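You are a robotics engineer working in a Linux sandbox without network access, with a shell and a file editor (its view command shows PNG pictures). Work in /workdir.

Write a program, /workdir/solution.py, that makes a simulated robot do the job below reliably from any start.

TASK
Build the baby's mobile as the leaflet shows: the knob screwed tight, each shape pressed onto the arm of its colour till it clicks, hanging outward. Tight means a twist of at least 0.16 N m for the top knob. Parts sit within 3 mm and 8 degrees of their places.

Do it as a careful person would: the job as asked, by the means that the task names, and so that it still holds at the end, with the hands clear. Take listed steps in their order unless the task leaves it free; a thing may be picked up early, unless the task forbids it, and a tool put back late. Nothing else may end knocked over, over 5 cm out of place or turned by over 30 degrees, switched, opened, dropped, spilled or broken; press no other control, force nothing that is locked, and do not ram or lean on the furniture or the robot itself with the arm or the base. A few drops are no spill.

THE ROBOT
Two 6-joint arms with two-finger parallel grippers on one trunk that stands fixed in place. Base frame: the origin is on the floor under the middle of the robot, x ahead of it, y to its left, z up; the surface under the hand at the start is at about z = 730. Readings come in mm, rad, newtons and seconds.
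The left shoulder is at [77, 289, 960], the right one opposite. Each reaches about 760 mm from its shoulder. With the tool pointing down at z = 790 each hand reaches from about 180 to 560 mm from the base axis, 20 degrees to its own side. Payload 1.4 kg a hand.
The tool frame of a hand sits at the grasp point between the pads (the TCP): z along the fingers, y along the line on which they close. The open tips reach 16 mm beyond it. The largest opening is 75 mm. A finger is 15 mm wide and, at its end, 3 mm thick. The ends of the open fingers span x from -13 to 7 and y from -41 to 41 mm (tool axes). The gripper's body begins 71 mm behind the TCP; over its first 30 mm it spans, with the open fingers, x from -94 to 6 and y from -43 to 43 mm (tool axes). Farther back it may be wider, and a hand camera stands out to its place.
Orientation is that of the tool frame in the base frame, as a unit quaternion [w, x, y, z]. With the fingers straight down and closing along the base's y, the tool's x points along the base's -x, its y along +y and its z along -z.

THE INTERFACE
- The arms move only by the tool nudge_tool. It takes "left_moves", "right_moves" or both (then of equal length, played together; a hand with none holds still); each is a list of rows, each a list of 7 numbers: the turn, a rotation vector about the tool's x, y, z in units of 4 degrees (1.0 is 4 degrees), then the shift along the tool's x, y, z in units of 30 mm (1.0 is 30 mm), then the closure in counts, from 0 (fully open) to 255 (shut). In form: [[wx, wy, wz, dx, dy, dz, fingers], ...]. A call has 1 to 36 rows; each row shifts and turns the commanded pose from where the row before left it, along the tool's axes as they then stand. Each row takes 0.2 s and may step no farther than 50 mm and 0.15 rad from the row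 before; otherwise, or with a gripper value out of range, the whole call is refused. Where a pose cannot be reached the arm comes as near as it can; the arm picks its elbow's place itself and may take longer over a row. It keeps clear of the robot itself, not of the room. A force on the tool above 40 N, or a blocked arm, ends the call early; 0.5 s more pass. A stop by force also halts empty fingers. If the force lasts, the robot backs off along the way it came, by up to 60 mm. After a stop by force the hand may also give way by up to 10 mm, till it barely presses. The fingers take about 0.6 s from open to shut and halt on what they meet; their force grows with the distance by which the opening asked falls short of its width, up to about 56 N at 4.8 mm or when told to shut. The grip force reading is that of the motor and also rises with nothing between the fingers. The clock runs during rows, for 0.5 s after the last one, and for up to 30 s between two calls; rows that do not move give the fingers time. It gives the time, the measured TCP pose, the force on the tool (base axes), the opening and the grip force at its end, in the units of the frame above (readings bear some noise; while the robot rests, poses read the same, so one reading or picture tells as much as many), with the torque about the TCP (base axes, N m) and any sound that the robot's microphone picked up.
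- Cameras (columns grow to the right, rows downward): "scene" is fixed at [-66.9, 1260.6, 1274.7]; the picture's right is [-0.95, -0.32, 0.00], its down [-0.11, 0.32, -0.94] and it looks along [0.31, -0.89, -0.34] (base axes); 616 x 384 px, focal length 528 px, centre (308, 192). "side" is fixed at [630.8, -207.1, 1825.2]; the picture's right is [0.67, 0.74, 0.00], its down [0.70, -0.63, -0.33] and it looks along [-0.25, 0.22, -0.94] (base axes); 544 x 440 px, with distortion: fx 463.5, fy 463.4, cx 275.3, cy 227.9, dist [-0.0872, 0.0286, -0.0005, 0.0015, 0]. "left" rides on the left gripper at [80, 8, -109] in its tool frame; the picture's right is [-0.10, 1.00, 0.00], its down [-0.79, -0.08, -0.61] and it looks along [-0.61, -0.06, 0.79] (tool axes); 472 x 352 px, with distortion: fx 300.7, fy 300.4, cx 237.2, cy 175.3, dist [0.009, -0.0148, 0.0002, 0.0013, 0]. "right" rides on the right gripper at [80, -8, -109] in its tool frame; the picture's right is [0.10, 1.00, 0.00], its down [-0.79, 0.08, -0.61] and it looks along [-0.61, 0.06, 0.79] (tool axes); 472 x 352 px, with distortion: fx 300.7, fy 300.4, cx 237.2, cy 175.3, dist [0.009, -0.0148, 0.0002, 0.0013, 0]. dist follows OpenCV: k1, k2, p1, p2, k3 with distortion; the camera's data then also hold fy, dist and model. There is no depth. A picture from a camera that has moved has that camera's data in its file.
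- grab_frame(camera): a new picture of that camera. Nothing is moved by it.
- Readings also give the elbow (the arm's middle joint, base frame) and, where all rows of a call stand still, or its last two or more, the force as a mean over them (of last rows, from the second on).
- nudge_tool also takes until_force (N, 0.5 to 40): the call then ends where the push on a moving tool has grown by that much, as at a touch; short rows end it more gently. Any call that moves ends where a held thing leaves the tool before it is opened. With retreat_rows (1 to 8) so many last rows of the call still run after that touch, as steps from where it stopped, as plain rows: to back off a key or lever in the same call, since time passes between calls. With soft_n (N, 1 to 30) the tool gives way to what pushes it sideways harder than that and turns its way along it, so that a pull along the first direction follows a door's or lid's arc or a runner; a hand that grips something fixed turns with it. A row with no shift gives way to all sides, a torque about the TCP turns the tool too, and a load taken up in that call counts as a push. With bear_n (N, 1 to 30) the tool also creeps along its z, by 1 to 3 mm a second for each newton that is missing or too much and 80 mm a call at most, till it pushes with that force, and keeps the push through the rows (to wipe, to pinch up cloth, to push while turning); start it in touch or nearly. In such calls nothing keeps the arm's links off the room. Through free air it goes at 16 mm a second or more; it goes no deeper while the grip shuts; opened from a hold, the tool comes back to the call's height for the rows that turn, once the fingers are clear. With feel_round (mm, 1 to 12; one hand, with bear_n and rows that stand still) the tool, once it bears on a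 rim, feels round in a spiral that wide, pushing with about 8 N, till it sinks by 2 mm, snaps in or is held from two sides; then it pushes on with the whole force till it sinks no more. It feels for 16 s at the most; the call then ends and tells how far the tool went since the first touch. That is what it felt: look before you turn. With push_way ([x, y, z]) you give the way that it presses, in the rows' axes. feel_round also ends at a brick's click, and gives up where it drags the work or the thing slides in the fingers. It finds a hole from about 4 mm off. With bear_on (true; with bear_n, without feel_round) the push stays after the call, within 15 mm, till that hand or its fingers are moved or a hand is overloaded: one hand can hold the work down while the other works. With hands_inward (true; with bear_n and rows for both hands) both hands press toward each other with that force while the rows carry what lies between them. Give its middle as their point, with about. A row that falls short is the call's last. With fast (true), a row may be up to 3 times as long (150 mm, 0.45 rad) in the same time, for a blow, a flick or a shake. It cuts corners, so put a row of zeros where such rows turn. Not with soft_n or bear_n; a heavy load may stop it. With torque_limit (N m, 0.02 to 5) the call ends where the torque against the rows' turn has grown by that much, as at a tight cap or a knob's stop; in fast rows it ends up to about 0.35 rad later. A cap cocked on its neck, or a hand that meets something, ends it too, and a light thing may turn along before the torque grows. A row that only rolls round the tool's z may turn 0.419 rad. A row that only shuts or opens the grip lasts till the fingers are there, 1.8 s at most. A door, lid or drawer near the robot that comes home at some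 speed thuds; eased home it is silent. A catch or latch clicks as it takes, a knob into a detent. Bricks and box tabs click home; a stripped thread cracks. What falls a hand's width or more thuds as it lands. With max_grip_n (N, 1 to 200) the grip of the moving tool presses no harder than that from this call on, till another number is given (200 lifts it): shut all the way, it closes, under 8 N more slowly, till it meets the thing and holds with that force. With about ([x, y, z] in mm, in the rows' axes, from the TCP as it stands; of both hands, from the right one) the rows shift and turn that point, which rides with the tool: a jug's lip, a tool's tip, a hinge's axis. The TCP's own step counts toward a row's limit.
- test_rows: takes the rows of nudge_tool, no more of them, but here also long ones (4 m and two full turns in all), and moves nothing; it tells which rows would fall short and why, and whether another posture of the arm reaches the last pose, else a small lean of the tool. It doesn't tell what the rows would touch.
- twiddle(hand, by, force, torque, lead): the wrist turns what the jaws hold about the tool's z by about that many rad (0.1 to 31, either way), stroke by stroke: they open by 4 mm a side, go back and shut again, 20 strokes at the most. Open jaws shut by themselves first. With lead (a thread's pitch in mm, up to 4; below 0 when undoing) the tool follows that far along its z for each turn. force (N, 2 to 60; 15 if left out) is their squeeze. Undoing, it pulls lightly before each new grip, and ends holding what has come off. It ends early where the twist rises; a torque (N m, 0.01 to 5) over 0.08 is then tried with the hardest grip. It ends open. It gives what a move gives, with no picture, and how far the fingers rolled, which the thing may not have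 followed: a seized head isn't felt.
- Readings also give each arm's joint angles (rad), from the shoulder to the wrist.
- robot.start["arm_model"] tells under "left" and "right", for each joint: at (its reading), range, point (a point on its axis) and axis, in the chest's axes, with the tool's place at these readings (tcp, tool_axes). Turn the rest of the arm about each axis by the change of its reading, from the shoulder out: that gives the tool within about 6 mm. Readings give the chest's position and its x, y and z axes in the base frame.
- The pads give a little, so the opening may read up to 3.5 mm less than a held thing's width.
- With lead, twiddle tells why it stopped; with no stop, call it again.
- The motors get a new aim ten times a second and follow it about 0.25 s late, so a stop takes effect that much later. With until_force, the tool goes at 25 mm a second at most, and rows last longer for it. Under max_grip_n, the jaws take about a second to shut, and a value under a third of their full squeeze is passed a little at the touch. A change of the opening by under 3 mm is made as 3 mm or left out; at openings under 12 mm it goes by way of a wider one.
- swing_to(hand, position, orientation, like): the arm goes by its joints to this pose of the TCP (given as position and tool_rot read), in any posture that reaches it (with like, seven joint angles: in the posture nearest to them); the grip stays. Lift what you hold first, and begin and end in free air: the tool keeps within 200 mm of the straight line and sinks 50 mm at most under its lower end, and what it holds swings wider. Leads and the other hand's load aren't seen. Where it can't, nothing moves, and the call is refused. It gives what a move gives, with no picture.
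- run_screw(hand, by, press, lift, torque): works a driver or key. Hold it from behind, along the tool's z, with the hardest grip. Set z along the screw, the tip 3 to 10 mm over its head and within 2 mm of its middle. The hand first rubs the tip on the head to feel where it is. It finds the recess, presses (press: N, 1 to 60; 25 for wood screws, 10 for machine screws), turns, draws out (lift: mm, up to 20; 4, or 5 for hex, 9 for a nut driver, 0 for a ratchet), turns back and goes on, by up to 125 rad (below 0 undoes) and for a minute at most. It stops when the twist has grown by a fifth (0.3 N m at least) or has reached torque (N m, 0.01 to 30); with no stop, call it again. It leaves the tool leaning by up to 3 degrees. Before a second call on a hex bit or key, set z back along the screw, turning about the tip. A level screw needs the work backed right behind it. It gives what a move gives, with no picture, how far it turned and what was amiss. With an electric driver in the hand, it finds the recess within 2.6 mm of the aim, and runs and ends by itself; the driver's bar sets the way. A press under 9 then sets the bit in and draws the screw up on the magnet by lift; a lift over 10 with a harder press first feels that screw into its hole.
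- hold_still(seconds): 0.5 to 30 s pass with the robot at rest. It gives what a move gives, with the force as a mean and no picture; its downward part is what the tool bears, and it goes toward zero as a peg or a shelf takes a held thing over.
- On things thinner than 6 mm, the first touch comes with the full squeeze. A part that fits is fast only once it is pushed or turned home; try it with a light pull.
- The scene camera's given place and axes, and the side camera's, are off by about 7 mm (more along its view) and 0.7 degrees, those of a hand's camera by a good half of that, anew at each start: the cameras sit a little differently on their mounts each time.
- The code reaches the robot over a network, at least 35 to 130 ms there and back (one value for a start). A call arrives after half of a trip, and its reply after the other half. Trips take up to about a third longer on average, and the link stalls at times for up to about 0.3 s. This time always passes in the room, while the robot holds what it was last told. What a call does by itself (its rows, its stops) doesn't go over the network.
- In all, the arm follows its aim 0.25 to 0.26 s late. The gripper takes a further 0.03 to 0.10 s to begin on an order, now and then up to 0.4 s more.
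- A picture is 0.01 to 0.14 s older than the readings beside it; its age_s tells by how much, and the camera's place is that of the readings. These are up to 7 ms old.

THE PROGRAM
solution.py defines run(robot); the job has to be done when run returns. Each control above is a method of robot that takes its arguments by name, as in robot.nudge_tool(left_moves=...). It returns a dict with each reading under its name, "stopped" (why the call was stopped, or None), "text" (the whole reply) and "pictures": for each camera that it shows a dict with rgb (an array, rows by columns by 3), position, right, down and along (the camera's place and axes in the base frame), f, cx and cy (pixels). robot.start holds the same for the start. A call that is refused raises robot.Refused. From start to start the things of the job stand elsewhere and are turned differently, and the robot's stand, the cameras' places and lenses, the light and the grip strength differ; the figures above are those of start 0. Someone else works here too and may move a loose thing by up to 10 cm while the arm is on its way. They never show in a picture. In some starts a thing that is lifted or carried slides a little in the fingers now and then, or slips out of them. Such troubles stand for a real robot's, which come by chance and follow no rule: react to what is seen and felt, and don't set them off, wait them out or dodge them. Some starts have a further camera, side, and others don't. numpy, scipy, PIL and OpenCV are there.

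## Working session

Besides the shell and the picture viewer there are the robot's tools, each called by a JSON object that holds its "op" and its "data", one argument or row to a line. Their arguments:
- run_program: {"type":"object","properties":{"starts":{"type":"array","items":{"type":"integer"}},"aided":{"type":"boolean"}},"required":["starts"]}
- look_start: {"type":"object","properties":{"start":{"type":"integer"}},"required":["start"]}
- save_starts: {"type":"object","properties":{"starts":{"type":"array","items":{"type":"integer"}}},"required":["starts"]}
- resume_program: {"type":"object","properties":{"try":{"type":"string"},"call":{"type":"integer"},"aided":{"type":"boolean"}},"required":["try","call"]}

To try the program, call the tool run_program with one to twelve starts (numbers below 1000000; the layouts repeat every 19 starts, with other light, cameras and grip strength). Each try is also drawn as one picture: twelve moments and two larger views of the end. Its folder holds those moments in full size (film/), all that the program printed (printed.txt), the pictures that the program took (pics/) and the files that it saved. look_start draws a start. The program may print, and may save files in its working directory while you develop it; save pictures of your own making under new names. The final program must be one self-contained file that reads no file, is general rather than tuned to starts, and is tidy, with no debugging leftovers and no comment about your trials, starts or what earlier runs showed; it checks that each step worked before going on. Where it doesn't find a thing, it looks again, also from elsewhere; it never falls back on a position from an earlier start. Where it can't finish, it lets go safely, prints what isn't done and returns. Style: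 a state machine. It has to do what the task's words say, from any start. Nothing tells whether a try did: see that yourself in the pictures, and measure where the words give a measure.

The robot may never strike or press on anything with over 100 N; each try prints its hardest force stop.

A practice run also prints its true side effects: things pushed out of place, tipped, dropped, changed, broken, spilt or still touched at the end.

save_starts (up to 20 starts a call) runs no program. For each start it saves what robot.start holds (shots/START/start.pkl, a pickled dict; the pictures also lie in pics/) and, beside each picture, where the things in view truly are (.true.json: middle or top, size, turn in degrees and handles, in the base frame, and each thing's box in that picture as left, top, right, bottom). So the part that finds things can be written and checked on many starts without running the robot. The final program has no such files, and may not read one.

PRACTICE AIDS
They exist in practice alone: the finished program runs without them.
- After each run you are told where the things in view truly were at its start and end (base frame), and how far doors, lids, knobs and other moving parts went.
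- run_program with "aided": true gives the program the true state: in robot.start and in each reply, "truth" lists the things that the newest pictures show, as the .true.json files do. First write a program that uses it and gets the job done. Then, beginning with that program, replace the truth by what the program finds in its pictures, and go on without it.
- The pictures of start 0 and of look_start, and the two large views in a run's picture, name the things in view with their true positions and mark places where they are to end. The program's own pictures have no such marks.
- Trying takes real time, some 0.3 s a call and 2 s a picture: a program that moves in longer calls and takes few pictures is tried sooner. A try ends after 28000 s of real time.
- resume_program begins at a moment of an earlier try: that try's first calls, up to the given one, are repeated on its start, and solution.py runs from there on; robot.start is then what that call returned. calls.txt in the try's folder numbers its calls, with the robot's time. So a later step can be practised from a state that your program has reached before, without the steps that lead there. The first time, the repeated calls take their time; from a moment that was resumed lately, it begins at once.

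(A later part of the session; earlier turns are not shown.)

{"op": "run_program", "data": {
  "starts": [1,2,4,5,6,8,9,10],
  "aided": true
}}

```text
start 1: the program ran to its end; ended at 50 s after 32 calls; force stops 0; side effects: none; picture: runs/031_start1/film.png
truly, at the start (base frame, mm): weighted foot middle [438.0, 8.0, 760.0], turned -85.0 degrees; mobile mast middle [317.0, 2.0, 749.0], turned 95.0 degrees; hub disc middle [568.0, 239.0, 743.0], turned -95.0 degrees; yellow and blue arm middle [470.0, 290.0, 748.0], turned -91.0 degrees; pink and teal arm middle [340.0, 292.0, 748.0], turned -91.0 degrees; orange and purple arm middle [405.0, 291.0, 748.0], turned 89.0 degrees; top knob middle [573.0, 16.0, 751.0], turned 159.0 degrees; yellow hanging star middle [577.0, -229.0, 741.0], turned -11.0 degrees; blue hanging cloud middle [373.0, -383.0, 799.0], turned -1.0 degrees; pink hanging heart middle [286.0, -241.0, 744.0], turned -174.0 degrees; teal hanging fish middle [503.0, -385.0, 800.0], turned -1.0 degrees; orange hanging sun middle [338.0, -460.0, 740.0], turned 141.0 degrees; purple hanging moon middle [445.0, -276.0, 755.0], turned -27.0 degrees; green project board middle [417.0, 1.0, 782.0], turned -91.0 degrees
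truly, at the end (base frame, mm): weighted foot middle [438.0, 8.0, 760.0], turned -85.0 degrees; mobile mast middle [317.0, 2.0, 749.0], turned 95.0 degrees; hub disc middle [568.0, 239.0, 743.0], turned -95.0 degrees; yellow and blue arm middle [470.0, 290.0, 748.0], turned -91.0 degrees; pink and teal arm middle [340.0, 292.0, 748.0], turned -91.0 degrees; orange and purple arm middle [405.0, 291.0, 748.0], turned 89.0 degrees; top knob middle [573.0, 16.0, 751.0], turned 159.0 degrees; yellow hanging star middle [577.0, -229.0, 741.0], turned -11.0 degrees; blue hanging cloud middle [373.0, -383.0, 799.0], turned -1.0 degrees; pink hanging heart middle [286.0, -241.0, 744.0], turned -174.0 degrees; teal hanging fish middle [503.0, -385.0, 800.0], turned -1.0 degrees; orange hanging sun middle [338.0, -460.0, 740.0], turned 141.0 degrees; purple hanging moon middle [445.0, -276.0, 755.0], turned -27.0 degrees
[32 50s] missing ['leaflet']
calls 32 clock 50 real 46 cpu 8

start 2: the program ran to its end; ended at 52 s after 32 calls; force stops 0; side effects: none; picture: runs/031_start2/film.png
truly, at the start (base frame, mm): weighted foot middle [429.0, -216.0, 760.0], turned 179.0 degrees; mobile mast middle [325.0, -85.0, 749.0], turned 91.0 degrees; hub disc middle [550.0, 130.0, 743.0], turned -90.0 degrees; yellow and blue arm middle [475.0, 205.0, 748.0], turned -90.0 degrees; pink and teal arm middle [345.0, 205.0, 748.0], turned -90.0 degrees; orange and purple arm middle [410.0, 205.0, 748.0], turned 90.0 degrees; top knob middle [618.0, 170.0, 742.0], turned 69.0 degrees; yellow hanging star middle [601.0, -426.0, 741.0], turned -56.0 degrees; blue hanging cloud middle [385.0, -470.0, 799.0], turned 0.0 degrees; pink hanging heart middle [366.0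, -535.0, 740.0], turned -108.0 degrees; teal hanging fish middle [515.0, -471.0, 800.0], turned 0.0 degrees; orange hanging sun middle [292.0, -345.0, 745.0], turned -119.0 degrees; purple hanging moon middle [605.0, -299.0, 753.0], turned 0.0 degrees; green project board middle [425.0, -85.0, 782.0], turned -90.0 degrees
truly, at the end (base frame, mm): weighted foot middle [429.0, -216.0, 760.0], turned 179.0 degrees; mobile mast middle [325.0, -85.0, 749.0], turned 91.0 degrees; hub disc middle [550.0, 130.0, 743.0], turned -90.0 degrees; yellow and blue arm middle [475.0, 205.0, 748.0], turned -90.0 degrees; pink and teal arm middle [345.0, 205.0, 748.0], turned -90.0 degrees; orange and purple arm middle [410.0, 205.0, 748.0], turned 90.0 degrees; top knob middle [618.0, 170.0, 742.0], turned 69.0 degrees; yellow hanging star middle [601.0, -426.0, 741.0], turned -56.0 degrees; blue hanging cloud middle [385.0, -470.0, 799.0], turned 0.0 degrees; pink hanging heart middle [366.0, -535.0, 740.0], turned -108.0 degrees; teal hanging fish middle [515.0, -471.0, 800.0], turned 0.0 degrees; orange hanging sun middle [292.0, -345.0, 745.0], turned -119.0 degrees; purple hanging moon middle [605.0, -299.0, 753.0], turned 0.0 degrees; toddler t-shirt middle [558.0, 538.0, 765.0], its own corners (two of the hem, then the upper outer ends) [[465.0, 514.0, 734.0], [558.0, 508.0, 731.0], [634.0, 473.0, 733.0], [526.0, 633.0, 731.0]], the middle of its top edge [649.0, 579.0, 739.0], 22% lying open; green project board middle [425.0, -85.0, 782.0], turned -90.0 degrees
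[32 52s] missing ['star']
calls 32 clock 52 real 51 cpu 11

start 4: the program ran to its end; ended at 50 s after 32 calls; force stops 0; side effects: none; picture: runs/031_start4/film.png
truly, at the start (base frame, mm): weighted foot middle [457.0, -15.0, 760.0], turned -92.0 degrees; mobile mast middle [317.0, -11.0, 749.0], turned 100.0 degrees; hub disc middle [569.0, -17.0, 743.0], turned 174.0 degrees; yellow and blue arm middle [582.0, 394.0, 748.0], turned -60.0 degrees; pink and teal arm middle [347.0, 278.0, 748.0], turned -92.0 degrees; orange and purple arm middle [412.0, 276.0, 748.0], turned 88.0 degrees; top knob middle [576.0, 167.0, 751.0], turned 37.0 degrees; yellow hanging star middle [417.0, -333.0, 745.0], turned -167.0 degrees; blue hanging cloud middle [365.0, -398.0, 799.0], turned -2.0 degrees; pink hanging heart middle [343.0, -215.0, 744.0], turned 125.0 degrees; teal hanging fish middle [495.0, -402.0, 800.0], turned -2.0 degrees; orange hanging sun middle [317.0, -327.0, 745.0], turned -17.0 degrees; purple hanging moon middle [602.0, -318.0, 751.0], turned -48.0 degrees; green project board middle [417.0, -14.0, 782.0], turned -92.0 degrees
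truly, at the end (base frame, mm): weighted foot middle [457.0, -15.0, 760.0], turned -92.0 degrees; mobile mast middle [317.0, -11.0, 749.0], turned 100.0 degrees; hub disc middle [569.0, -17.0, 743.0], turned 174.0 degrees; yellow and blue arm middle [582.0, 394.0, 748.0], turned -60.0 degrees; pink and teal arm middle [347.0, 278.0, 748.0], turned -92.0 degrees; orange and purple arm middle [412.0, 276.0, 748.0], turned 88.0 degrees; top knob middle [576.0, 167.0, 751.0], turned 37.0 degrees; yellow hanging star middle [417.0, -333.0, 745.0], turned -167.0 degrees; blue hanging cloud middle [365.0, -398.0, 799.0], turned -2.0 degrees; pink hanging heart middle [343.0, -215.0, 744.0], turned 125.0 degrees; teal hanging fish middle [495.0, -402.0, 800.0], turned -2.0 degrees; orange hanging sun middle [317.0, -327.0, 745.0], turned -17.0 degrees; purple hanging moon middle [602.0, -318.0, 751.0], turned -48.0 degrees
[32 50s] missing []
calls 32 clock 50 real 49 cpu 9

start 5: the program ran to its end; ended at 53 s after 32 calls; force stops 0; side effects: none; picture: runs/031_start5/film.png
truly, at the start (base frame, mm): weighted foot middle [386.0, -7.0, 760.0], turned -31.0 degrees; mobile mast middle [272.0, -1.0, 749.0], turned 95.0 degrees; hub disc middle [458.0, 168.0, 743.0], turned 107.0 degrees; yellow and blue arm middle [418.0, 392.0, 748.0], turned -88.0 degrees; pink and teal arm middle [283.0, 290.0, 748.0], turned -88.0 degrees; orange and purple arm middle [348.0, 291.0, 748.0], turned 92.0 degrees; top knob middle [614.0, 331.0, 742.0], turned -170.0 degrees; yellow hanging star middle [553.0, -326.0, 741.0], turned -45.0 degrees; blue hanging cloud middle [344.0, -384.0, 799.0], turned 2.0 degrees; pink hanging heart middle [335.0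, -465.0, 741.0], turned -53.0 degrees; teal hanging fish middle [474.0, -380.0, 800.0], turned 2.0 degrees; orange hanging sun middle [274.0, -406.0, 745.0], turned -1.0 degrees; purple hanging moon middle [524.0, 19.0, 755.0], turned 9.0 degrees; green project board middle [372.0, 2.0, 782.0], turned -88.0 degrees; baby mobile leaflet middle [703.0, 71.0, 863.0], turned -84.0 degrees
truly, at the end (base frame, mm): weighted foot middle [386.0, -7.0, 760.0], turned -31.0 degrees; mobile mast middle [272.0, -1.0, 749.0], turned 95.0 degrees; hub disc middle [458.0, 168.0, 743.0], turned 107.0 degrees; yellow and blue arm middle [418.0, 392.0, 748.0], turned -88.0 degrees; pink and teal arm middle [283.0, 290.0, 748.0], turned -88.0 degrees; orange and purple arm middle [348.0, 291.0, 748.0], turned 92.0 degrees; top knob middle [614.0, 331.0, 742.0], turned -170.0 degrees; yellow hanging star middle [553.0, -326.0, 741.0], turned -45.0 degrees; blue hanging cloud middle [344.0, -384.0, 799.0], turned 2.0 degrees; pink hanging heart middle [335.0, -465.0, 741.0], turned -53.0 degrees; teal hanging fish middle [474.0, -380.0, 800.0], turned 2.0 degrees; orange hanging sun middle [274.0, -406.0, 745.0], turned -1.0 degrees; purple hanging moon middle [524.0, 19.0, 755.0], turned 9.0 degrees
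[32 53s] missing ['star']
calls 32 clock 53 real 53 cpu 12

start 6: the program ran to its end; ended at 50 s after 32 calls; force stops 0; side effects: none; picture: runs/031_start6/film.png
truly, at the start (base frame, mm): weighted foot middle [380.0, -246.0, 760.0], turned 98.0 degrees; mobile mast middle [275.0, -135.0, 749.0], turned 91.0 degrees; hub disc middle [609.0, 217.0, 734.0], turned -63.0 degrees; yellow and blue arm middle [423.0, 90.0, 748.0], turned -83.0 degrees; pink and teal arm middle [295.0, 155.0, 748.0], turned -90.0 degrees; orange and purple arm middle [360.0, 155.0, 748.0], turned 90.0 degrees; top knob middle [525.0, 145.0, 751.0], turned 122.0 degrees; yellow hanging star middle [537.0, -162.0, 741.0], turned 3.0 degrees; blue hanging cloud middle [336.0, -520.0, 799.0], turned 0.0 degrees; pink hanging heart middle [309.0, -579.0, 740.0], turned 93.0 degrees; teal hanging fish middle [466.0, -520.0, 800.0], turned 0.0 degrees; orange hanging sun middle [244.0, -473.0, 744.0], turned 180.0 degrees; purple hanging moon middle [569.0, -439.0, 752.0], turned 0.0 degrees; green project board middle [375.0, -135.0, 782.0], turned -90.0 degrees
truly, at the end (base frame, mm): weighted foot middle [380.0, -246.0, 760.0], turned 98.0 degrees; mobile mast middle [275.0, -135.0, 749.0], turned 91.0 degrees; hub disc middle [609.0, 217.0, 734.0], turned -63.0 degrees; yellow and blue arm middle [423.0, 90.0, 748.0], turned -83.0 degrees; pink and teal arm middle [295.0, 155.0, 748.0], turned -90.0 degrees; orange and purple arm middle [360.0, 155.0, 748.0], turned 90.0 degrees; top knob middle [525.0, 145.0, 751.0], turned 122.0 degrees; yellow hanging star middle [537.0, -162.0, 741.0], turned 3.0 degrees; blue hanging cloud middle [336.0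, -520.0, 799.0], turned 0.0 degrees; pink hanging heart middle [309.0, -579.0, 740.0], turned 93.0 degrees; teal hanging fish middle [466.0, -520.0, 800.0], turned 0.0 degrees; orange hanging sun middle [244.0, -473.0, 744.0], turned 180.0 degrees; purple hanging moon middle [569.0, -439.0, 752.0], turned 0.0 degrees; toddler t-shirt middle [508.0, 488.0, 765.0], its own corners (two of the hem, then the upper outer ends) [[415.0, 464.0, 734.0], [508.0, 458.0, 731.0], [584.0, 423.0, 733.0], [476.0, 584.0, 731.0]], the middle of its top edge [599.0, 529.0, 739.0], 22% lying open; green project board middle [375.0, -135.0, 782.0], turned -90.0 degrees
[32 50s] missing ['leaflet', 'heart']
calls 32 clock 50 real 50 cpu 9

start 8: the program ran to its end; ended at 53 s after 32 calls; force stops 0; side effects: none; picture: runs/031_start8/film.png
truly, at the start (base frame, mm): weighted foot middle [527.0, -192.0, 760.0], turned -85.0 degrees; mobile mast middle [316.0, -145.0, 749.0], turned 117.0 degrees; hub disc middle [522.0, -20.0, 743.0], turned 139.0 degrees; yellow and blue arm middle [476.0, 212.0, 748.0], turned -98.0 degrees; pink and teal arm middle [344.0, 144.0, 748.0], turned -92.0 degrees; orange and purple arm middle [409.0, 143.0, 748.0], turned 88.0 degrees; top knob middle [452.0, -50.0, 751.0], turned -5.0 degrees; yellow hanging star middle [450.0, -410.0, 745.0], turned 90.0 degrees; blue hanging cloud middle [366.0, -531.0, 799.0], turned -2.0 degrees; pink hanging heart middle [277.0, -469.0, 744.0], turned 178.0 degrees; teal hanging fish middle [496.0, -535.0, 800.0], turned -2.0 degrees; orange hanging sun middle [265.0, -327.0, 741.0], turned 178.0 degrees; purple hanging moon middle [556.0, -371.0, 755.0], turned 5.0 degrees; green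 project board middle [416.0, -148.0, 782.0], turned -92.0 degrees
truly, at the end (base frame, mm): weighted foot middle [527.0, -192.0, 760.0], turned -85.0 degrees; mobile mast middle [316.0, -145.0, 749.0], turned 117.0 degrees; hub disc middle [522.0, -20.0, 743.0], turned 139.0 degrees; yellow and blue arm middle [476.0, 212.0, 748.0], turned -98.0 degrees; pink and teal arm middle [344.0, 144.0, 748.0], turned -92.0 degrees; orange and purple arm middle [409.0, 143.0, 748.0], turned 88.0 degrees; top knob middle [452.0, -50.0, 751.0], turned -5.0 degrees; yellow hanging star middle [450.0, -410.0, 745.0], turned 90.0 degrees; blue hanging cloud middle [366.0, -531.0, 799.0], turned -2.0 degrees; pink hanging heart middle [277.0, -469.0, 744.0], turned 178.0 degrees; teal hanging fish middle [496.0, -535.0, 800.0], turned -2.0 degrees; orange hanging sun middle [265.0, -327.0, 741.0], turned 178.0 degrees; purple hanging moon middle [556.0, -371.0, 755.0], turned 5.0 degrees; green project board middle [416.0, -148.0, 782.0], turned -92.0 degrees; toddler t-shirt middle [558.0, 488.0, 765.0], its own corners (two of the hem, then the upper outer ends) [[465.0, 464.0, 734.0], [558.0, 458.0, 731.0], [634.0, 423.0, 733.0], [526.0, 584.0, 731.0]], the middle of its top edge [649.0, 529.0, 739.0], 22% lying open
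[32 53s] missing ['sun']
calls 32 clock 53 real 57 cpu 12

start 9: the program ran to its end; ended at 52 s after 32 calls; force stops 0; side effects: none; picture: runs/031_start9/film.png
truly, at the start (base frame, mm): weighted foot middle [385.0, -182.0, 760.0], turned 91.0 degrees; mobile mast middle [265.0, -69.0, 749.0], turned 95.0 degrees; hub disc middle [509.0, 248.0, 743.0], turned -53.0 degrees; yellow and blue arm middle [432.0, 264.0, 748.0], turned -96.0 degrees; pink and teal arm middle [290.0, 220.0, 748.0], turned -91.0 degrees; orange and purple arm middle [355.0, 219.0, 748.0], turned 89.0 degrees; top knob middle [447.0, 49.0, 751.0], turned 117.0 degrees; yellow hanging star middle [509.0, -141.0, 740.0], turned -172.0 degrees; blue hanging cloud middle [319.0, -455.0, 799.0], turned -1.0 degrees; pink hanging heart middle [264.0, -372.0, 744.0], turned 92.0 degrees; teal hanging fish middle [449.0, -458.0, 800.0], turned -1.0 degrees; orange hanging sun middle [217.0, -298.0, 742.0], turned 179.0 degrees; purple hanging moon middle [463.0, -7.0, 755.0], turned 6.0 degrees; green project board middle [365.0, -71.0, 782.0], turned -91.0 degrees; toddler t-shirt middle [508.0, 538.0, 765.0], its own corners (two of the hem, then the upper outer ends) [[415.0, 514.0, 734.0], [508.0, 508.0, 731.0], [584.0, 473.0, 733.0], [476.0, 633.0, 731.0]], the middle of its top edge [599.0, 579.0, 739.0], 22% lying open
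truly, at the end (base frame, mm): weighted foot middle [385.0, -182.0, 760.0], turned 91.0 degrees; mobile mast middle [265.0, -69.0, 749.0], turned 95.0 degrees; hub disc middle [509.0, 248.0, 743.0], turned -53.0 degrees; yellow and blue arm middle [432.0, 264.0, 748.0], turned -96.0 degrees; pink and teal arm middle [290.0, 220.0, 748.0], turned -91.0 degrees; orange and purple arm middle [355.0, 219.0, 748.0], turned 89.0 degrees; top knob middle [447.0, 49.0, 751.0], turned 117.0 degrees; yellow hanging star middle [509.0, -141.0, 740.0], turned -172.0 degrees; blue hanging cloud middle [319.0, -455.0, 799.0], turned -1.0 degrees; pink hanging heart middle [264.0, -372.0, 744.0], turned 92.0 degrees; teal hanging fish middle [449.0, -458.0, 800.0], turned -1.0 degrees; orange hanging sun middle [217.0, -298.0, 742.0], turned 179.0 degrees; purple hanging moon middle [463.0, -7.0, 755.0], turned 6.0 degrees; toddler t-shirt middle [508.0, 538.0, 765.0], its own corners (two of the hem, then the upper outer ends) [[415.0, 514.0, 734.0], [508.0, 508.0, 731.0], [584.0, 473.0, 733.0], [476.0, 633.0, 731.0]], the middle of its top edge [599.0, 579.0, 739.0], 22% lying open; green project board middle [365.0, -71.0, 782.0], turned -91.0 degrees
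[32 52s] missing ['leaflet', 'sun']
calls 32 clock 52 real 54 cpu 11

start 10: the program ran to its end; ended at 47 s after 32 calls; force stops 0; side effects: none; picture: runs/031_start10/film.png
truly, at the start (base frame, mm): weighted foot middle [473.0, -91.0, 760.0], turned 161.0 degrees; mobile mast middle [316.0, -58.0, 749.0], turned 104.0 degrees; hub disc middle [582.0, 153.0, 743.0], turned 19.0 degrees; yellow and blue arm middle [482.0, 310.0, 748.0], turned -94.0 degrees; pink and teal arm middle [296.0, 299.0, 748.0], turned 88.0 degrees; orange and purple arm middle [412.0, 229.0, 748.0], turned 88.0 degrees; top knob middle [589.0, 338.0, 751.0], turned 52.0 degrees; yellow hanging star middle [565.0, -243.0, 741.0], turned 18.0 degrees; blue hanging cloud middle [362.0, -445.0, 799.0], turned -2.0 degrees; pink hanging heart middle [289.0, -468.0, 744.0], turned 103.0 degrees; teal hanging fish middle [492.0, -450.0, 800.0], turned -2.0 degrees; orange hanging sun middle [365.0, -514.0, 745.0], turned 156.0 degrees; purple hanging moon middle [565.0, -366.0, 755.0], turned 3.0 degrees; green project board middle [416.0, -61.0, 782.0], turned -92.0 degrees; toddler t-shirt middle [558.0, 588.0, 765.0], its own corners (two of the hem, then the upper outer ends) [[465.0, 564.0, 734.0], [558.0, 558.0, 731.0], [634.0, 523.0, 733.0], [526.0, 683.0, 731.0]], the middle of its top edge [649.0, 629.0, 739.0], 22% lying open
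truly, at the end (base frame, mm): weighted foot middle [473.0, -91.0, 760.0], turned 161.0 degrees; mobile mast middle [316.0, -58.0, 749.0], turned 104.0 degrees; hub disc middle [582.0, 153.0, 743.0], turned 19.0 degrees; yellow and blue arm middle [482.0, 310.0, 748.0], turned -94.0 degrees; pink and teal arm middle [296.0, 299.0, 748.0], turned 88.0 degrees; orange and purple arm middle [412.0, 229.0, 748.0], turned 88.0 degrees; top knob middle [589.0, 338.0, 751.0], turned 52.0 degrees; yellow hanging star middle [565.0, -243.0, 741.0], turned 18.0 degrees; blue hanging cloud middle [362.0, -445.0, 799.0], turned -2.0 degrees; pink hanging heart middle [289.0, -468.0, 744.0], turned 103.0 degrees; teal hanging fish middle [492.0, -450.0, 800.0], turned -2.0 degrees; orange hanging sun middle [365.0, -514.0, 745.0], turned 156.0 degrees; purple hanging moon middle [565.0, -366.0, 755.0], turned 3.0 degrees
[32 47s] missing []
calls 32 clock 47 real 45 cpu 8
```

```bash
cd /workdir && cat > dev/m1.py <<'E'
# m1.py RUN name : crops round the true place of a thing in all pictures
P=pics_of(sys.argv[1]);name=sys.argv[2];j=job_of(sys.argv[1],999)
T={}
for e in P.values(): T.update(e[5])
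B=T[TRUE['board']];G=frame((*B['centre'][:2],739),UP*B['yaw']*DEGREE)@inverse(j.world.pose('board'))
p=carried(inverse(G),np.array(T[TRUE[name]]['centre'],float));ims=[]
for n,e in P.items():
    s=sight_of(e)
    if 'board' not in s.world: continue
    c=carried(inverse(s.world.pose(s.camera)),p);u=s.picture.pixels(c)
    if c[2]>0 and s.picture.shows(u,-10):
        s.study();u=np.clip(u,45,np.array([472,282])-45).round().astype(int);cr=(*(u-45),*(u+45))
        im=overlay(s,3,crop=cr);cv2.putText(im,f'{sys.argv[1][-2:]} {n} d{c[2]:.0f}',(4,14),0,.5,(255,255,255),1);ims.append(im)
        ims.append(cv2.resize(PAL[s.picture.labels[cr[1]:cr[3],cr[0]:cr[2]]],None,fx=3,fy=3,interpolation=0))
pickle.dump(ims,open(f'/tmp/m1_{sys.argv[1]}_{name}.pkl','wb'))
E
for a in "031_start2 star" "031_start5 star" "031_start6 heart" "031_start8 sun" "031_start9 sun"; do dev/r.sh dev/m1.py $a >/dev/null; done; python3 - <<'E'
import glob,pickle,sys
sys.path.insert(0,'/workdir')
from mont import mont
ims=sum((pickle.load(open(f,'rb'))[:6] for f in sorted(glob.glob('/tmp/m1_*.pkl'))),[])
print(len(ims));mont(ims,'/workdir/v/a.png',6)
E
```

```text
14
```

View /workdir/v/a.png

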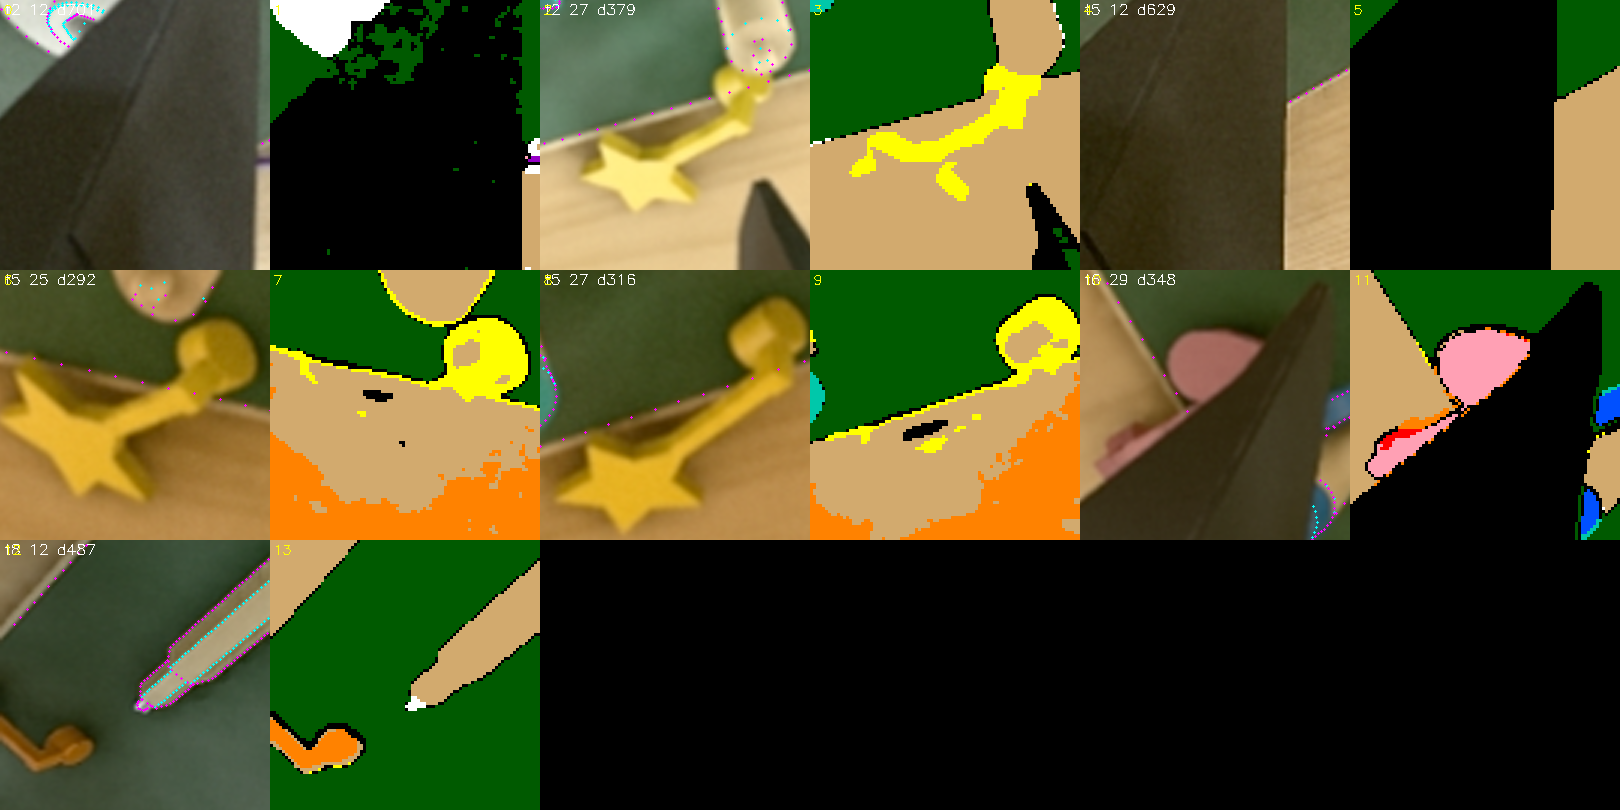

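{"op": "run_program", "data": {
  "starts": [30,31,32,33,34,35,36,37],
  "aided": true
}}

```text
start 30: the program ran to its end; ended at 52 s after 32 calls; force stops 0; side effects: none; picture: runs/032_start30/film.png
truly, at the start (base frame, mm): weighted foot middle [500.0, -75.0, 760.0], turned 154.0 degrees; mobile mast middle [316.0, 54.0, 749.0], turned 110.0 degrees; hub disc middle [624.0, 433.0, 734.0], turned 86.0 degrees; yellow and blue arm middle [465.0, 345.0, 748.0], turned -90.0 degrees; pink and teal arm middle [335.0, 345.0, 748.0], turned -90.0 degrees; orange and purple arm middle [400.0, 345.0, 748.0], turned 90.0 degrees; top knob middle [616.0, 316.0, 742.0], turned -164.0 degrees; yellow hanging star middle [616.0, -203.0, 740.0], turned -163.0 degrees; blue hanging cloud middle [378.0, -330.0, 799.0], turned 0.0 degrees; pink hanging heart middle [304.0, -379.0, 745.0], turned 41.0 degrees; teal hanging fish middle [508.0, -330.0, 800.0], turned 0.0 degrees; orange hanging sun middle [280.0, -277.0, 745.0], turned -120.0 degrees; purple hanging moon middle [441.0, -398.0, 755.0], turned -119.0 degrees; green project board middle [416.0, 55.0, 782.0], turned -90.0 degrees
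truly, at the end (base frame, mm): weighted foot middle [500.0, -75.0, 760.0], turned 154.0 degrees; mobile mast middle [316.0, 54.0, 749.0], turned 110.0 degrees; hub disc middle [624.0, 433.0, 734.0], turned 86.0 degrees; yellow and blue arm middle [465.0, 345.0, 748.0], turned -90.0 degrees; pink and teal arm middle [335.0, 345.0, 748.0], turned -90.0 degrees; orange and purple arm middle [400.0, 345.0, 748.0], turned 90.0 degrees; top knob middle [616.0, 316.0, 742.0], turned -164.0 degrees; yellow hanging star middle [616.0, -203.0, 740.0], turned -163.0 degrees; blue hanging cloud middle [378.0, -330.0, 799.0], turned 0.0 degrees; pink hanging heart middle [304.0, -379.0, 745.0], turned 41.0 degrees; teal hanging fish middle [508.0, -330.0, 800.0], turned 0.0 degrees; orange hanging sun middle [280.0, -277.0, 745.0], turned -120.0 degrees; purple hanging moon middle [441.0, -398.0, 755.0], turned -119.0 degrees
[32 52s] missing []
calls 32 clock 52 real 49 cpu 11

start 31: the program ran to its end; ended at 48 s after 32 calls; force stops 0; side effects: none; picture: runs/032_start31/film.png
truly, at the start (base frame, mm): weighted foot middle [375.0, -227.0, 760.0], turned -86.0 degrees; mobile mast middle [275.0, -135.0, 749.0], turned 90.0 degrees; hub disc middle [533.0, 3.0, 743.0], turned 113.0 degrees; yellow and blue arm middle [425.0, 155.0, 748.0], turned -90.0 degrees; pink and teal arm middle [269.0, 177.0, 748.0], turned -89.0 degrees; orange and purple arm middle [360.0, 155.0, 748.0], turned 90.0 degrees; top knob middle [481.0, 151.0, 751.0], turned -43.0 degrees; yellow hanging star middle [520.0, -214.0, 745.0], turned 98.0 degrees; blue hanging cloud middle [336.0, -520.0, 799.0], turned 0.0 degrees; pink hanging heart middle [263.0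, -469.0, 744.0], turned 133.0 degrees; teal hanging fish middle [466.0, -520.0, 800.0], turned 0.0 degrees; orange hanging sun middle [315.0, -349.0, 745.0], turned 109.0 degrees; purple hanging moon middle [425.0, -432.0, 755.0], turned 178.0 degrees; toddler t-shirt middle [508.0, 488.0, 765.0], its own corners (two of the hem, then the upper outer ends) [[415.0, 464.0, 734.0], [508.0, 458.0, 731.0], [584.0, 423.0, 733.0], [476.0, 584.0, 731.0]], the middle of its top edge [599.0, 529.0, 739.0], 22% lying open; green project board middle [375.0, -135.0, 782.0], turned -90.0 degrees
truly, at the end (base frame, mm): weighted foot middle [375.0, -227.0, 760.0], turned -86.0 degrees; mobile mast middle [275.0, -135.0, 749.0], turned 90.0 degrees; hub disc middle [533.0, 3.0, 743.0], turned 113.0 degrees; yellow and blue arm middle [425.0, 155.0, 748.0], turned -90.0 degrees; pink and teal arm middle [269.0, 177.0, 748.0], turned -89.0 degrees; orange and purple arm middle [360.0, 155.0, 748.0], turned 90.0 degrees; top knob middle [481.0, 151.0, 751.0], turned -43.0 degrees; yellow hanging star middle [520.0, -214.0, 745.0], turned 98.0 degrees; blue hanging cloud middle [336.0, -520.0, 799.0], turned 0.0 degrees; pink hanging heart middle [263.0, -469.0, 744.0], turned 133.0 degrees; teal hanging fish middle [466.0, -520.0, 800.0], turned 0.0 degrees; orange hanging sun middle [315.0, -349.0, 745.0], turned 109.0 degrees; purple hanging moon middle [425.0, -432.0, 755.0], turned 178.0 degrees; toddler t-shirt middle [508.0, 488.0, 765.0], its own corners (two of the hem, then the upper outer ends) [[415.0, 464.0, 734.0], [508.0, 458.0, 731.0], [584.0, 423.0, 733.0], [476.0, 584.0, 731.0]], the middle of its top edge [599.0, 529.0, 739.0], 22% lying open; green project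 board middle [375.0, -135.0, 782.0], turned -90.0 degrees
[32 48s] missing []
calls 32 clock 48 real 48 cpu 8

start 32: the program ran to its end; ended at 50 s after 32 calls; force stops 0; side effects: none; picture: runs/032_start32/film.png
truly, at the start (base frame, mm): weighted foot middle [476.0, 2.0, 760.0], turned -75.0 degrees; mobile mast middle [275.0, 15.0, 749.0], turned 117.0 degrees; hub disc middle [514.0, 302.0, 743.0], turned -123.0 degrees; yellow and blue arm middle [425.0, 305.0, 748.0], turned -90.0 degrees; pink and teal arm middle [292.0, 289.0, 748.0], turned 92.0 degrees; orange and purple arm middle [360.0, 305.0, 748.0], turned 90.0 degrees; top knob middle [573.0, 376.0, 742.0], turned -78.0 degrees; yellow hanging star middle [531.0, -163.0, 743.0], turned -15.0 degrees; blue hanging cloud middle [335.0, -370.0, 799.0], turned 0.0 degrees; pink hanging heart middle [249.0, -204.0, 744.0], turned -118.0 degrees; teal hanging fish middle [465.0, -370.0, 800.0], turned 0.0 degrees; orange hanging sun middle [316.0, -292.0, 745.0], turned -112.0 degrees; purple hanging moon middle [557.0, -309.0, 753.0], turned 0.0 degrees; green project board middle [375.0, 15.0, 782.0], turned -90.0 degrees
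truly, at the end (base frame, mm): weighted foot middle [476.0, 2.0, 760.0], turned -75.0 degrees; mobile mast middle [275.0, 15.0, 749.0], turned 117.0 degrees; hub disc middle [514.0, 302.0, 743.0], turned -123.0 degrees; yellow and blue arm middle [425.0, 305.0, 748.0], turned -90.0 degrees; pink and teal arm middle [292.0, 289.0, 748.0], turned 92.0 degrees; orange and purple arm middle [360.0, 305.0, 748.0], turned 90.0 degrees; top knob middle [573.0, 376.0, 742.0], turned -78.0 degrees; yellow hanging star middle [531.0, -163.0, 743.0], turned -15.0 degrees; blue hanging cloud middle [335.0, -370.0, 799.0], turned 0.0 degrees; pink hanging heart middle [249.0, -204.0, 744.0], turned -118.0 degrees; teal hanging fish middle [465.0, -370.0, 800.0], turned 0.0 degrees; orange hanging sun middle [316.0, -292.0, 745.0], turned -112.0 degrees; purple hanging moon middle [557.0, -309.0, 753.0], turned 0.0 degrees
[32 50s] missing []
calls 32 clock 50 real 49 cpu 10

start 33: the program ran to its end; ended at 49 s after 32 calls; force stops 0; side effects: none; picture: runs/032_start33/film.png
truly, at the start (base frame, mm): weighted foot middle [392.0, -76.0, 760.0], turned -33.0 degrees; mobile mast middle [275.0, 11.0, 749.0], turned 94.0 degrees; hub disc middle [636.0, 357.0, 734.0], turned -129.0 degrees; yellow and blue arm middle [425.0, 301.0, 748.0], turned -90.0 degrees; pink and teal arm middle [295.0, 301.0, 748.0], turned -90.0 degrees; orange and purple arm middle [360.0, 301.0, 748.0], turned 90.0 degrees; top knob middle [521.0, 79.0, 751.0], turned 29.0 degrees; yellow hanging star middle [524.0, -329.0, 740.0], turned -153.0 degrees; blue hanging cloud middle [335.0, -374.0, 799.0], turned 0.0 degrees; pink hanging heart middle [268.0, -320.0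, 744.0], turned 128.0 degrees; teal hanging fish middle [465.0, -374.0, 800.0], turned 0.0 degrees; orange hanging sun middle [262.0, -413.0, 745.0], turned 11.0 degrees; purple hanging moon middle [513.0, -136.0, 755.0], turned 100.0 degrees; green project board middle [375.0, 11.0, 782.0], turned -90.0 degrees
truly, at the end (base frame, mm): weighted foot middle [392.0, -76.0, 760.0], turned -33.0 degrees; mobile mast middle [275.0, 11.0, 749.0], turned 94.0 degrees; hub disc middle [636.0, 357.0, 734.0], turned -129.0 degrees; yellow and blue arm middle [425.0, 301.0, 748.0], turned -90.0 degrees; pink and teal arm middle [295.0, 301.0, 748.0], turned -90.0 degrees; orange and purple arm middle [360.0, 301.0, 748.0], turned 90.0 degrees; top knob middle [521.0, 79.0, 751.0], turned 29.0 degrees; yellow hanging star middle [524.0, -329.0, 740.0], turned -153.0 degrees; blue hanging cloud middle [335.0, -374.0, 799.0], turned 0.0 degrees; pink hanging heart middle [268.0, -320.0, 744.0], turned 128.0 degrees; teal hanging fish middle [465.0, -374.0, 800.0], turned 0.0 degrees; orange hanging sun middle [262.0, -413.0, 745.0], turned 11.0 degrees; purple hanging moon middle [513.0, -136.0, 755.0], turned 100.0 degrees
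[32 49s] missing ['heart']
calls 32 clock 49 real 47 cpu 9

start 34: the program ran to its end; ended at 49 s after 32 calls; force stops 0; side effects: none; picture: runs/032_start34/film.png
truly, at the start (base frame, mm): weighted foot middle [475.0, 24.0, 760.0], turned 87.0 degrees; mobile mast middle [320.0, 87.0, 749.0], turned 104.0 degrees; hub disc middle [738.0, 360.0, 734.0], turned -4.0 degrees; yellow and blue arm middle [468.0, 378.0, 748.0], turned -90.0 degrees; pink and teal arm middle [325.0, 460.0, 748.0], turned 79.0 degrees; orange and purple arm middle [403.0, 378.0, 748.0], turned 90.0 degrees; top knob middle [470.0, 189.0, 751.0], turned 61.0 degrees; yellow hanging star middle [489.0, -167.0, 745.0], turned 93.0 degrees; blue hanging cloud middle [383.0, -297.0, 799.0], turned 0.0 degrees; pink hanging heart middle [303.0, -128.0, 744.0], turned -104.0 degrees; teal hanging fish middle [513.0, -297.0, 800.0], turned 0.0 degrees; orange hanging sun middle [315.0, -178.0, 745.0], turned -172.0 degrees; purple hanging moon middle [575.0, -359.0, 755.0], turned -50.0 degrees; green project board middle [420.0, 88.0, 782.0], turned -90.0 degrees
truly, at the end (base frame, mm): weighted foot middle [475.0, 24.0, 760.0], turned 87.0 degrees; mobile mast middle [320.0, 87.0, 749.0], turned 104.0 degrees; hub disc middle [738.0, 360.0, 734.0], turned -4.0 degrees; yellow and blue arm middle [468.0, 378.0, 748.0], turned -90.0 degrees; pink and teal arm middle [325.0, 460.0, 748.0], turned 79.0 degrees; orange and purple arm middle [403.0, 378.0, 748.0], turned 90.0 degrees; top knob middle [470.0, 189.0, 751.0], turned 61.0 degrees; yellow hanging star middle [489.0, -167.0, 745.0], turned 93.0 degrees; blue hanging cloud middle [383.0, -297.0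, 799.0], turned 0.0 degrees; pink hanging heart middle [303.0, -128.0, 744.0], turned -104.0 degrees; teal hanging fish middle [513.0, -297.0, 800.0], turned 0.0 degrees; orange hanging sun middle [315.0, -178.0, 745.0], turned -172.0 degrees; purple hanging moon middle [575.0, -359.0, 755.0], turned -50.0 degrees
[32 49s] missing ['pink/teal arm']
calls 32 clock 49 real 46 cpu 9

start 35: the program ran to its end; ended at 52 s after 32 calls; force stops 0; side effects: none; picture: runs/032_start35/film.png
truly, at the start (base frame, mm): weighted foot middle [419.0, -164.0, 760.0], turned -115.0 degrees; mobile mast middle [271.0, -89.0, 749.0], turned 104.0 degrees; hub disc middle [522.0, -28.0, 743.0], turned 176.0 degrees; yellow and blue arm middle [504.0, 327.0, 748.0], turned 30.0 degrees; pink and teal arm middle [287.0, 202.0, 748.0], turned -89.0 degrees; orange and purple arm middle [352.0, 291.0, 748.0], turned 85.0 degrees; top knob middle [425.0, 54.0, 751.0], turned 16.0 degrees; yellow hanging star middle [427.0, -528.0, 745.0], turned 3.0 degrees; blue hanging cloud middle [338.0, -473.0, 799.0], turned 1.0 degrees; pink hanging heart middle [234.0, -262.0, 745.0], turned -128.0 degrees; teal hanging fish middle [468.0, -471.0, 800.0], turned 1.0 degrees; orange hanging sun middle [280.0, -452.0, 745.0], turned 43.0 degrees; purple hanging moon middle [493.0, -364.0, 755.0], turned 111.0 degrees; green project board middle [371.0, -87.0, 782.0], turned -89.0 degrees; baby mobile leaflet middle [689.0, -32.0, 863.0], turned -87.0 degrees
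truly, at the end (base frame, mm): weighted foot middle [419.0, -164.0, 760.0], turned -115.0 degrees; mobile mast middle [271.0, -89.0, 749.0], turned 104.0 degrees; hub disc middle [522.0, -28.0, 743.0], turned 176.0 degrees; yellow and blue arm middle [504.0, 327.0, 748.0], turned 30.0 degrees; pink and teal arm middle [287.0, 202.0, 748.0], turned -89.0 degrees; orange and purple arm middle [352.0, 291.0, 748.0], turned 85.0 degrees; top knob middle [425.0, 54.0, 751.0], turned 16.0 degrees; yellow hanging star middle [427.0, -528.0, 745.0], turned 3.0 degrees; blue hanging cloud middle [338.0, -473.0, 799.0], turned 1.0 degrees; pink hanging heart middle [234.0, -262.0, 745.0], turned -128.0 degrees; teal hanging fish middle [468.0, -471.0, 800.0], turned 1.0 degrees; orange hanging sun middle [280.0, -452.0, 745.0], turned 43.0 degrees; purple hanging moon middle [493.0, -364.0, 755.0], turned 111.0 degrees; toddler t-shirt middle [508.0, 538.0, 765.0], its own corners (two of the hem, then the upper outer ends) [[415.0, 514.0, 734.0], [508.0, 508.0, 731.0], [584.0, 473.0, 733.0], [476.0, 633.0, 731.0]], the middle of its top edge [599.0, 579.0, 739.0], 22% lying open; green project board middle [371.0, -87.0, 782.0], turned -89.0 degrees
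[32 52s] missing ['moon', 'heart']
calls 32 clock 52 real 53 cpu 11

start 36: the program ran to its end; ended at 52 s after 32 calls; force stops 0; side effects: none; picture: runs/032_start36/film.png
truly, at the start (base frame, mm): weighted foot middle [478.0, -80.0, 760.0], turned 46.0 degrees; mobile mast middle [325.0, 15.0, 749.0], turned 103.0 degrees; hub disc middle [548.0, 52.0, 743.0], turned 94.0 degrees; yellow and blue arm middle [623.0, 383.0, 739.0], turned -87.0 degrees; pink and teal arm middle [324.0, 328.0, 748.0], turned -73.0 degrees; orange and purple arm middle [410.0, 305.0, 748.0], turned 90.0 degrees; top knob middle [492.0, 293.0, 751.0], turned 50.0 degrees; yellow hanging star middle [582.0, -369.0, 745.0], turned 97.0 degrees; blue hanging cloud middle [385.0, -370.0, 799.0], turned 0.0 degrees; pink hanging heart middle [285.0, -387.0, 742.0], turned 180.0 degrees; teal hanging fish middle [515.0, -371.0, 800.0], turned 0.0 degrees; orange hanging sun middle [314.0, -277.0, 745.0], turned -72.0 degrees; purple hanging moon middle [481.0, 134.0, 755.0], turned 5.0 degrees; green project board middle [425.0, 15.0, 782.0], turned -90.0 degrees
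truly, at the end (base frame, mm): weighted foot middle [478.0, -80.0, 760.0], turned 46.0 degrees; mobile mast middle [325.0, 15.0, 749.0], turned 103.0 degrees; hub disc middle [548.0, 52.0, 743.0], turned 94.0 degrees; yellow and blue arm middle [623.0, 383.0, 739.0], turned -87.0 degrees; pink and teal arm middle [324.0, 328.0, 748.0], turned -73.0 degrees; orange and purple arm middle [410.0, 305.0, 748.0], turned 90.0 degrees; top knob middle [492.0, 293.0, 751.0], turned 50.0 degrees; yellow hanging star middle [582.0, -369.0, 745.0], turned 97.0 degrees; blue hanging cloud middle [385.0, -370.0, 799.0], turned 0.0 degrees; pink hanging heart middle [285.0, -387.0, 742.0], turned 180.0 degrees; teal hanging fish middle [515.0, -371.0, 800.0], turned 0.0 degrees; orange hanging sun middle [314.0, -277.0, 745.0], turned -72.0 degrees; purple hanging moon middle [481.0, 134.0, 755.0], turned 5.0 degrees
[32 52s] missing []
calls 32 clock 52 real 49 cpu 10

start 37: the program ran to its end; ended at 53 s after 32 calls; force stops 0; side effects: none; picture: runs/032_start37/film.png
truly, at the start (base frame, mm): weighted foot middle [508.0, 52.0, 760.0], turned -90.0 degrees; mobile mast middle [368.0, 52.0, 749.0], turned 100.0 degrees; hub disc middle [693.0, 323.0, 734.0], turned -159.0 degrees; yellow and blue arm middle [519.0, 342.0, 748.0], turned -90.0 degrees; pink and teal arm middle [378.0, 330.0, 748.0], turned 87.0 degrees; orange and purple arm middle [458.0, 280.0, 748.0], turned -92.0 degrees; top knob middle [561.0, 156.0, 751.0], turned 144.0 degrees; yellow hanging star middle [628.0, -58.0, 740.0], turned 135.0 degrees; blue hanging cloud middle [427.0, -333.0, 799.0], turned 0.0 degrees; pink hanging heart middle [351.0, -121.0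, 744.0], turned -156.0 degrees; teal hanging fish middle [557.0, -334.0, 800.0], turned 0.0 degrees; orange hanging sun middle [365.0, -224.0, 745.0], turned 42.0 degrees; purple hanging moon middle [653.0, -214.0, 750.0], turned 0.0 degrees; green project board middle [468.0, 52.0, 782.0], turned -90.0 degrees
truly, at the end (base frame, mm): weighted foot middle [508.0, 52.0, 760.0], turned -90.0 degrees; mobile mast middle [368.0, 52.0, 749.0], turned 100.0 degrees; hub disc middle [693.0, 323.0, 734.0], turned -159.0 degrees; yellow and blue arm middle [519.0, 342.0, 748.0], turned -90.0 degrees; pink and teal arm middle [378.0, 330.0, 748.0], turned 87.0 degrees; orange and purple arm middle [458.0, 280.0, 748.0], turned -92.0 degrees; top knob middle [561.0, 156.0, 751.0], turned 144.0 degrees; yellow hanging star middle [628.0, -58.0, 740.0], turned 135.0 degrees; blue hanging cloud middle [427.0, -333.0, 799.0], turned 0.0 degrees; pink hanging heart middle [351.0, -121.0, 744.0], turned -156.0 degrees; teal hanging fish middle [557.0, -334.0, 800.0], turned 0.0 degrees; orange hanging sun middle [365.0, -224.0, 745.0], turned 42.0 degrees; purple hanging moon middle [653.0, -214.0, 750.0], turned 0.0 degrees
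[32 53s] missing []
calls 32 clock 53 real 52 cpu 11
```

```bash
cd /workdir && cat > dev/c1.py <<'E'
# gathers colour samples: /workdir/dev/colours.pkl {run:[(n,side,{class:pixels})]}
import os
def render(s):
    w=s.world;tris=[]
    for n in w.things()+list(SIDES):
        m=s.gripper(n) if n in SIDES else MODELS[n]
        c=carried(w.relative(s.camera,n),m.verts)[m.faces]
        for k,t in enumerate(c):
            if n=='board' and m.colours[k]==1: continue
            if t[:,2].min()>20: tris.append((t[:,2].mean(),s.picture.pixels(t),m.colours[k] if n!='leaflet' else 14,n))
    H,W=s.picture.labels.shape;uv=np.stack(np.meshgrid(np.arange(W),np.arange(H)),-1).reshape(-1,2)
    p=s.on_plane(uv,BOARD_Z);q=np.abs(carried(inverse(w.pose('board')),p)[:,:2])
    lab=np.full(len(p),99,np.uint8);lab[(q<BOARD_HALF-10).all(1)]=1
    p=s.on_plane(uv,TABLE_Z);lab[((q>BOARD_HALF+10).any(1))&(p[:,0]>240)&(p[:,0]<620)&(p[:,1]>-650)&(p[:,1]<400)]=13
    lab=lab.reshape(H,W)
    for d,t,c,n in sorted(tris,key=lambda e:-e[0]):
        if n in s.matches or n in SIDES: cv2.fillConvexPoly(lab,t.round().astype(np.int32),int(c))
        else: cv2.fillConvexPoly(lab,t.round().astype(np.int32),99)
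    lab[LAST_ROW:]=99
    return lab
out={}
for r in sys.argv[2:]:
    P=pics_of(r);j=job_of(r,999);L=[]
    for n,e in P.items():
        if n<8: continue
        s=sight_of(e,copy.deepcopy(j.world))
        for name in sorted(s.world.things(),key=lambda n:n!='board'): s.follow(name)
        lab=render(s);rgb=cv2.GaussianBlur(s.picture.rgb,(0,0),0.7);d={}
        for c in np.unique(lab):
            if c==99: continue
            m=cv2.erode((lab==c).astype(np.uint8),np.ones((3,3) if 1<c<12 else (9,9),np.uint8))>0
            px=rgb[m]
            if len(px): d[int(c)]=px[RANDOM.permutation(len(px))[:400]]
        L.append((n,e[1],d))
    out[r]=L
pickle.dump(out,open(sys.argv[1],'wb'))
E
R=$(cd runs; ls -d 008_* 031_* 032_*); echo $R > dev/surveys.txt; A=$(echo $R | cut -d' ' -f1-10); B=$(echo $R | cut -d' ' -f11-); (dev/r.sh dev/c1.py /tmp/ca.pkl $A > /tmp/ca.log 2>&1 &  dev/r.sh dev/c1.py /tmp/cb.pkl $B > /tmp/cb.log 2>&1; wait); tail -3 /tmp/c[ab].log; ls -la /tmp/c[ab].pkl
```

```text
-rw-r--r-- 1 agent agent 4542242 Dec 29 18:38 /tmp/ca.pkl
-rw-r--r-- 1 agent agent 4277303 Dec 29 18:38 /tmp/cb.pkltail: option used in invalid context -- 3
```

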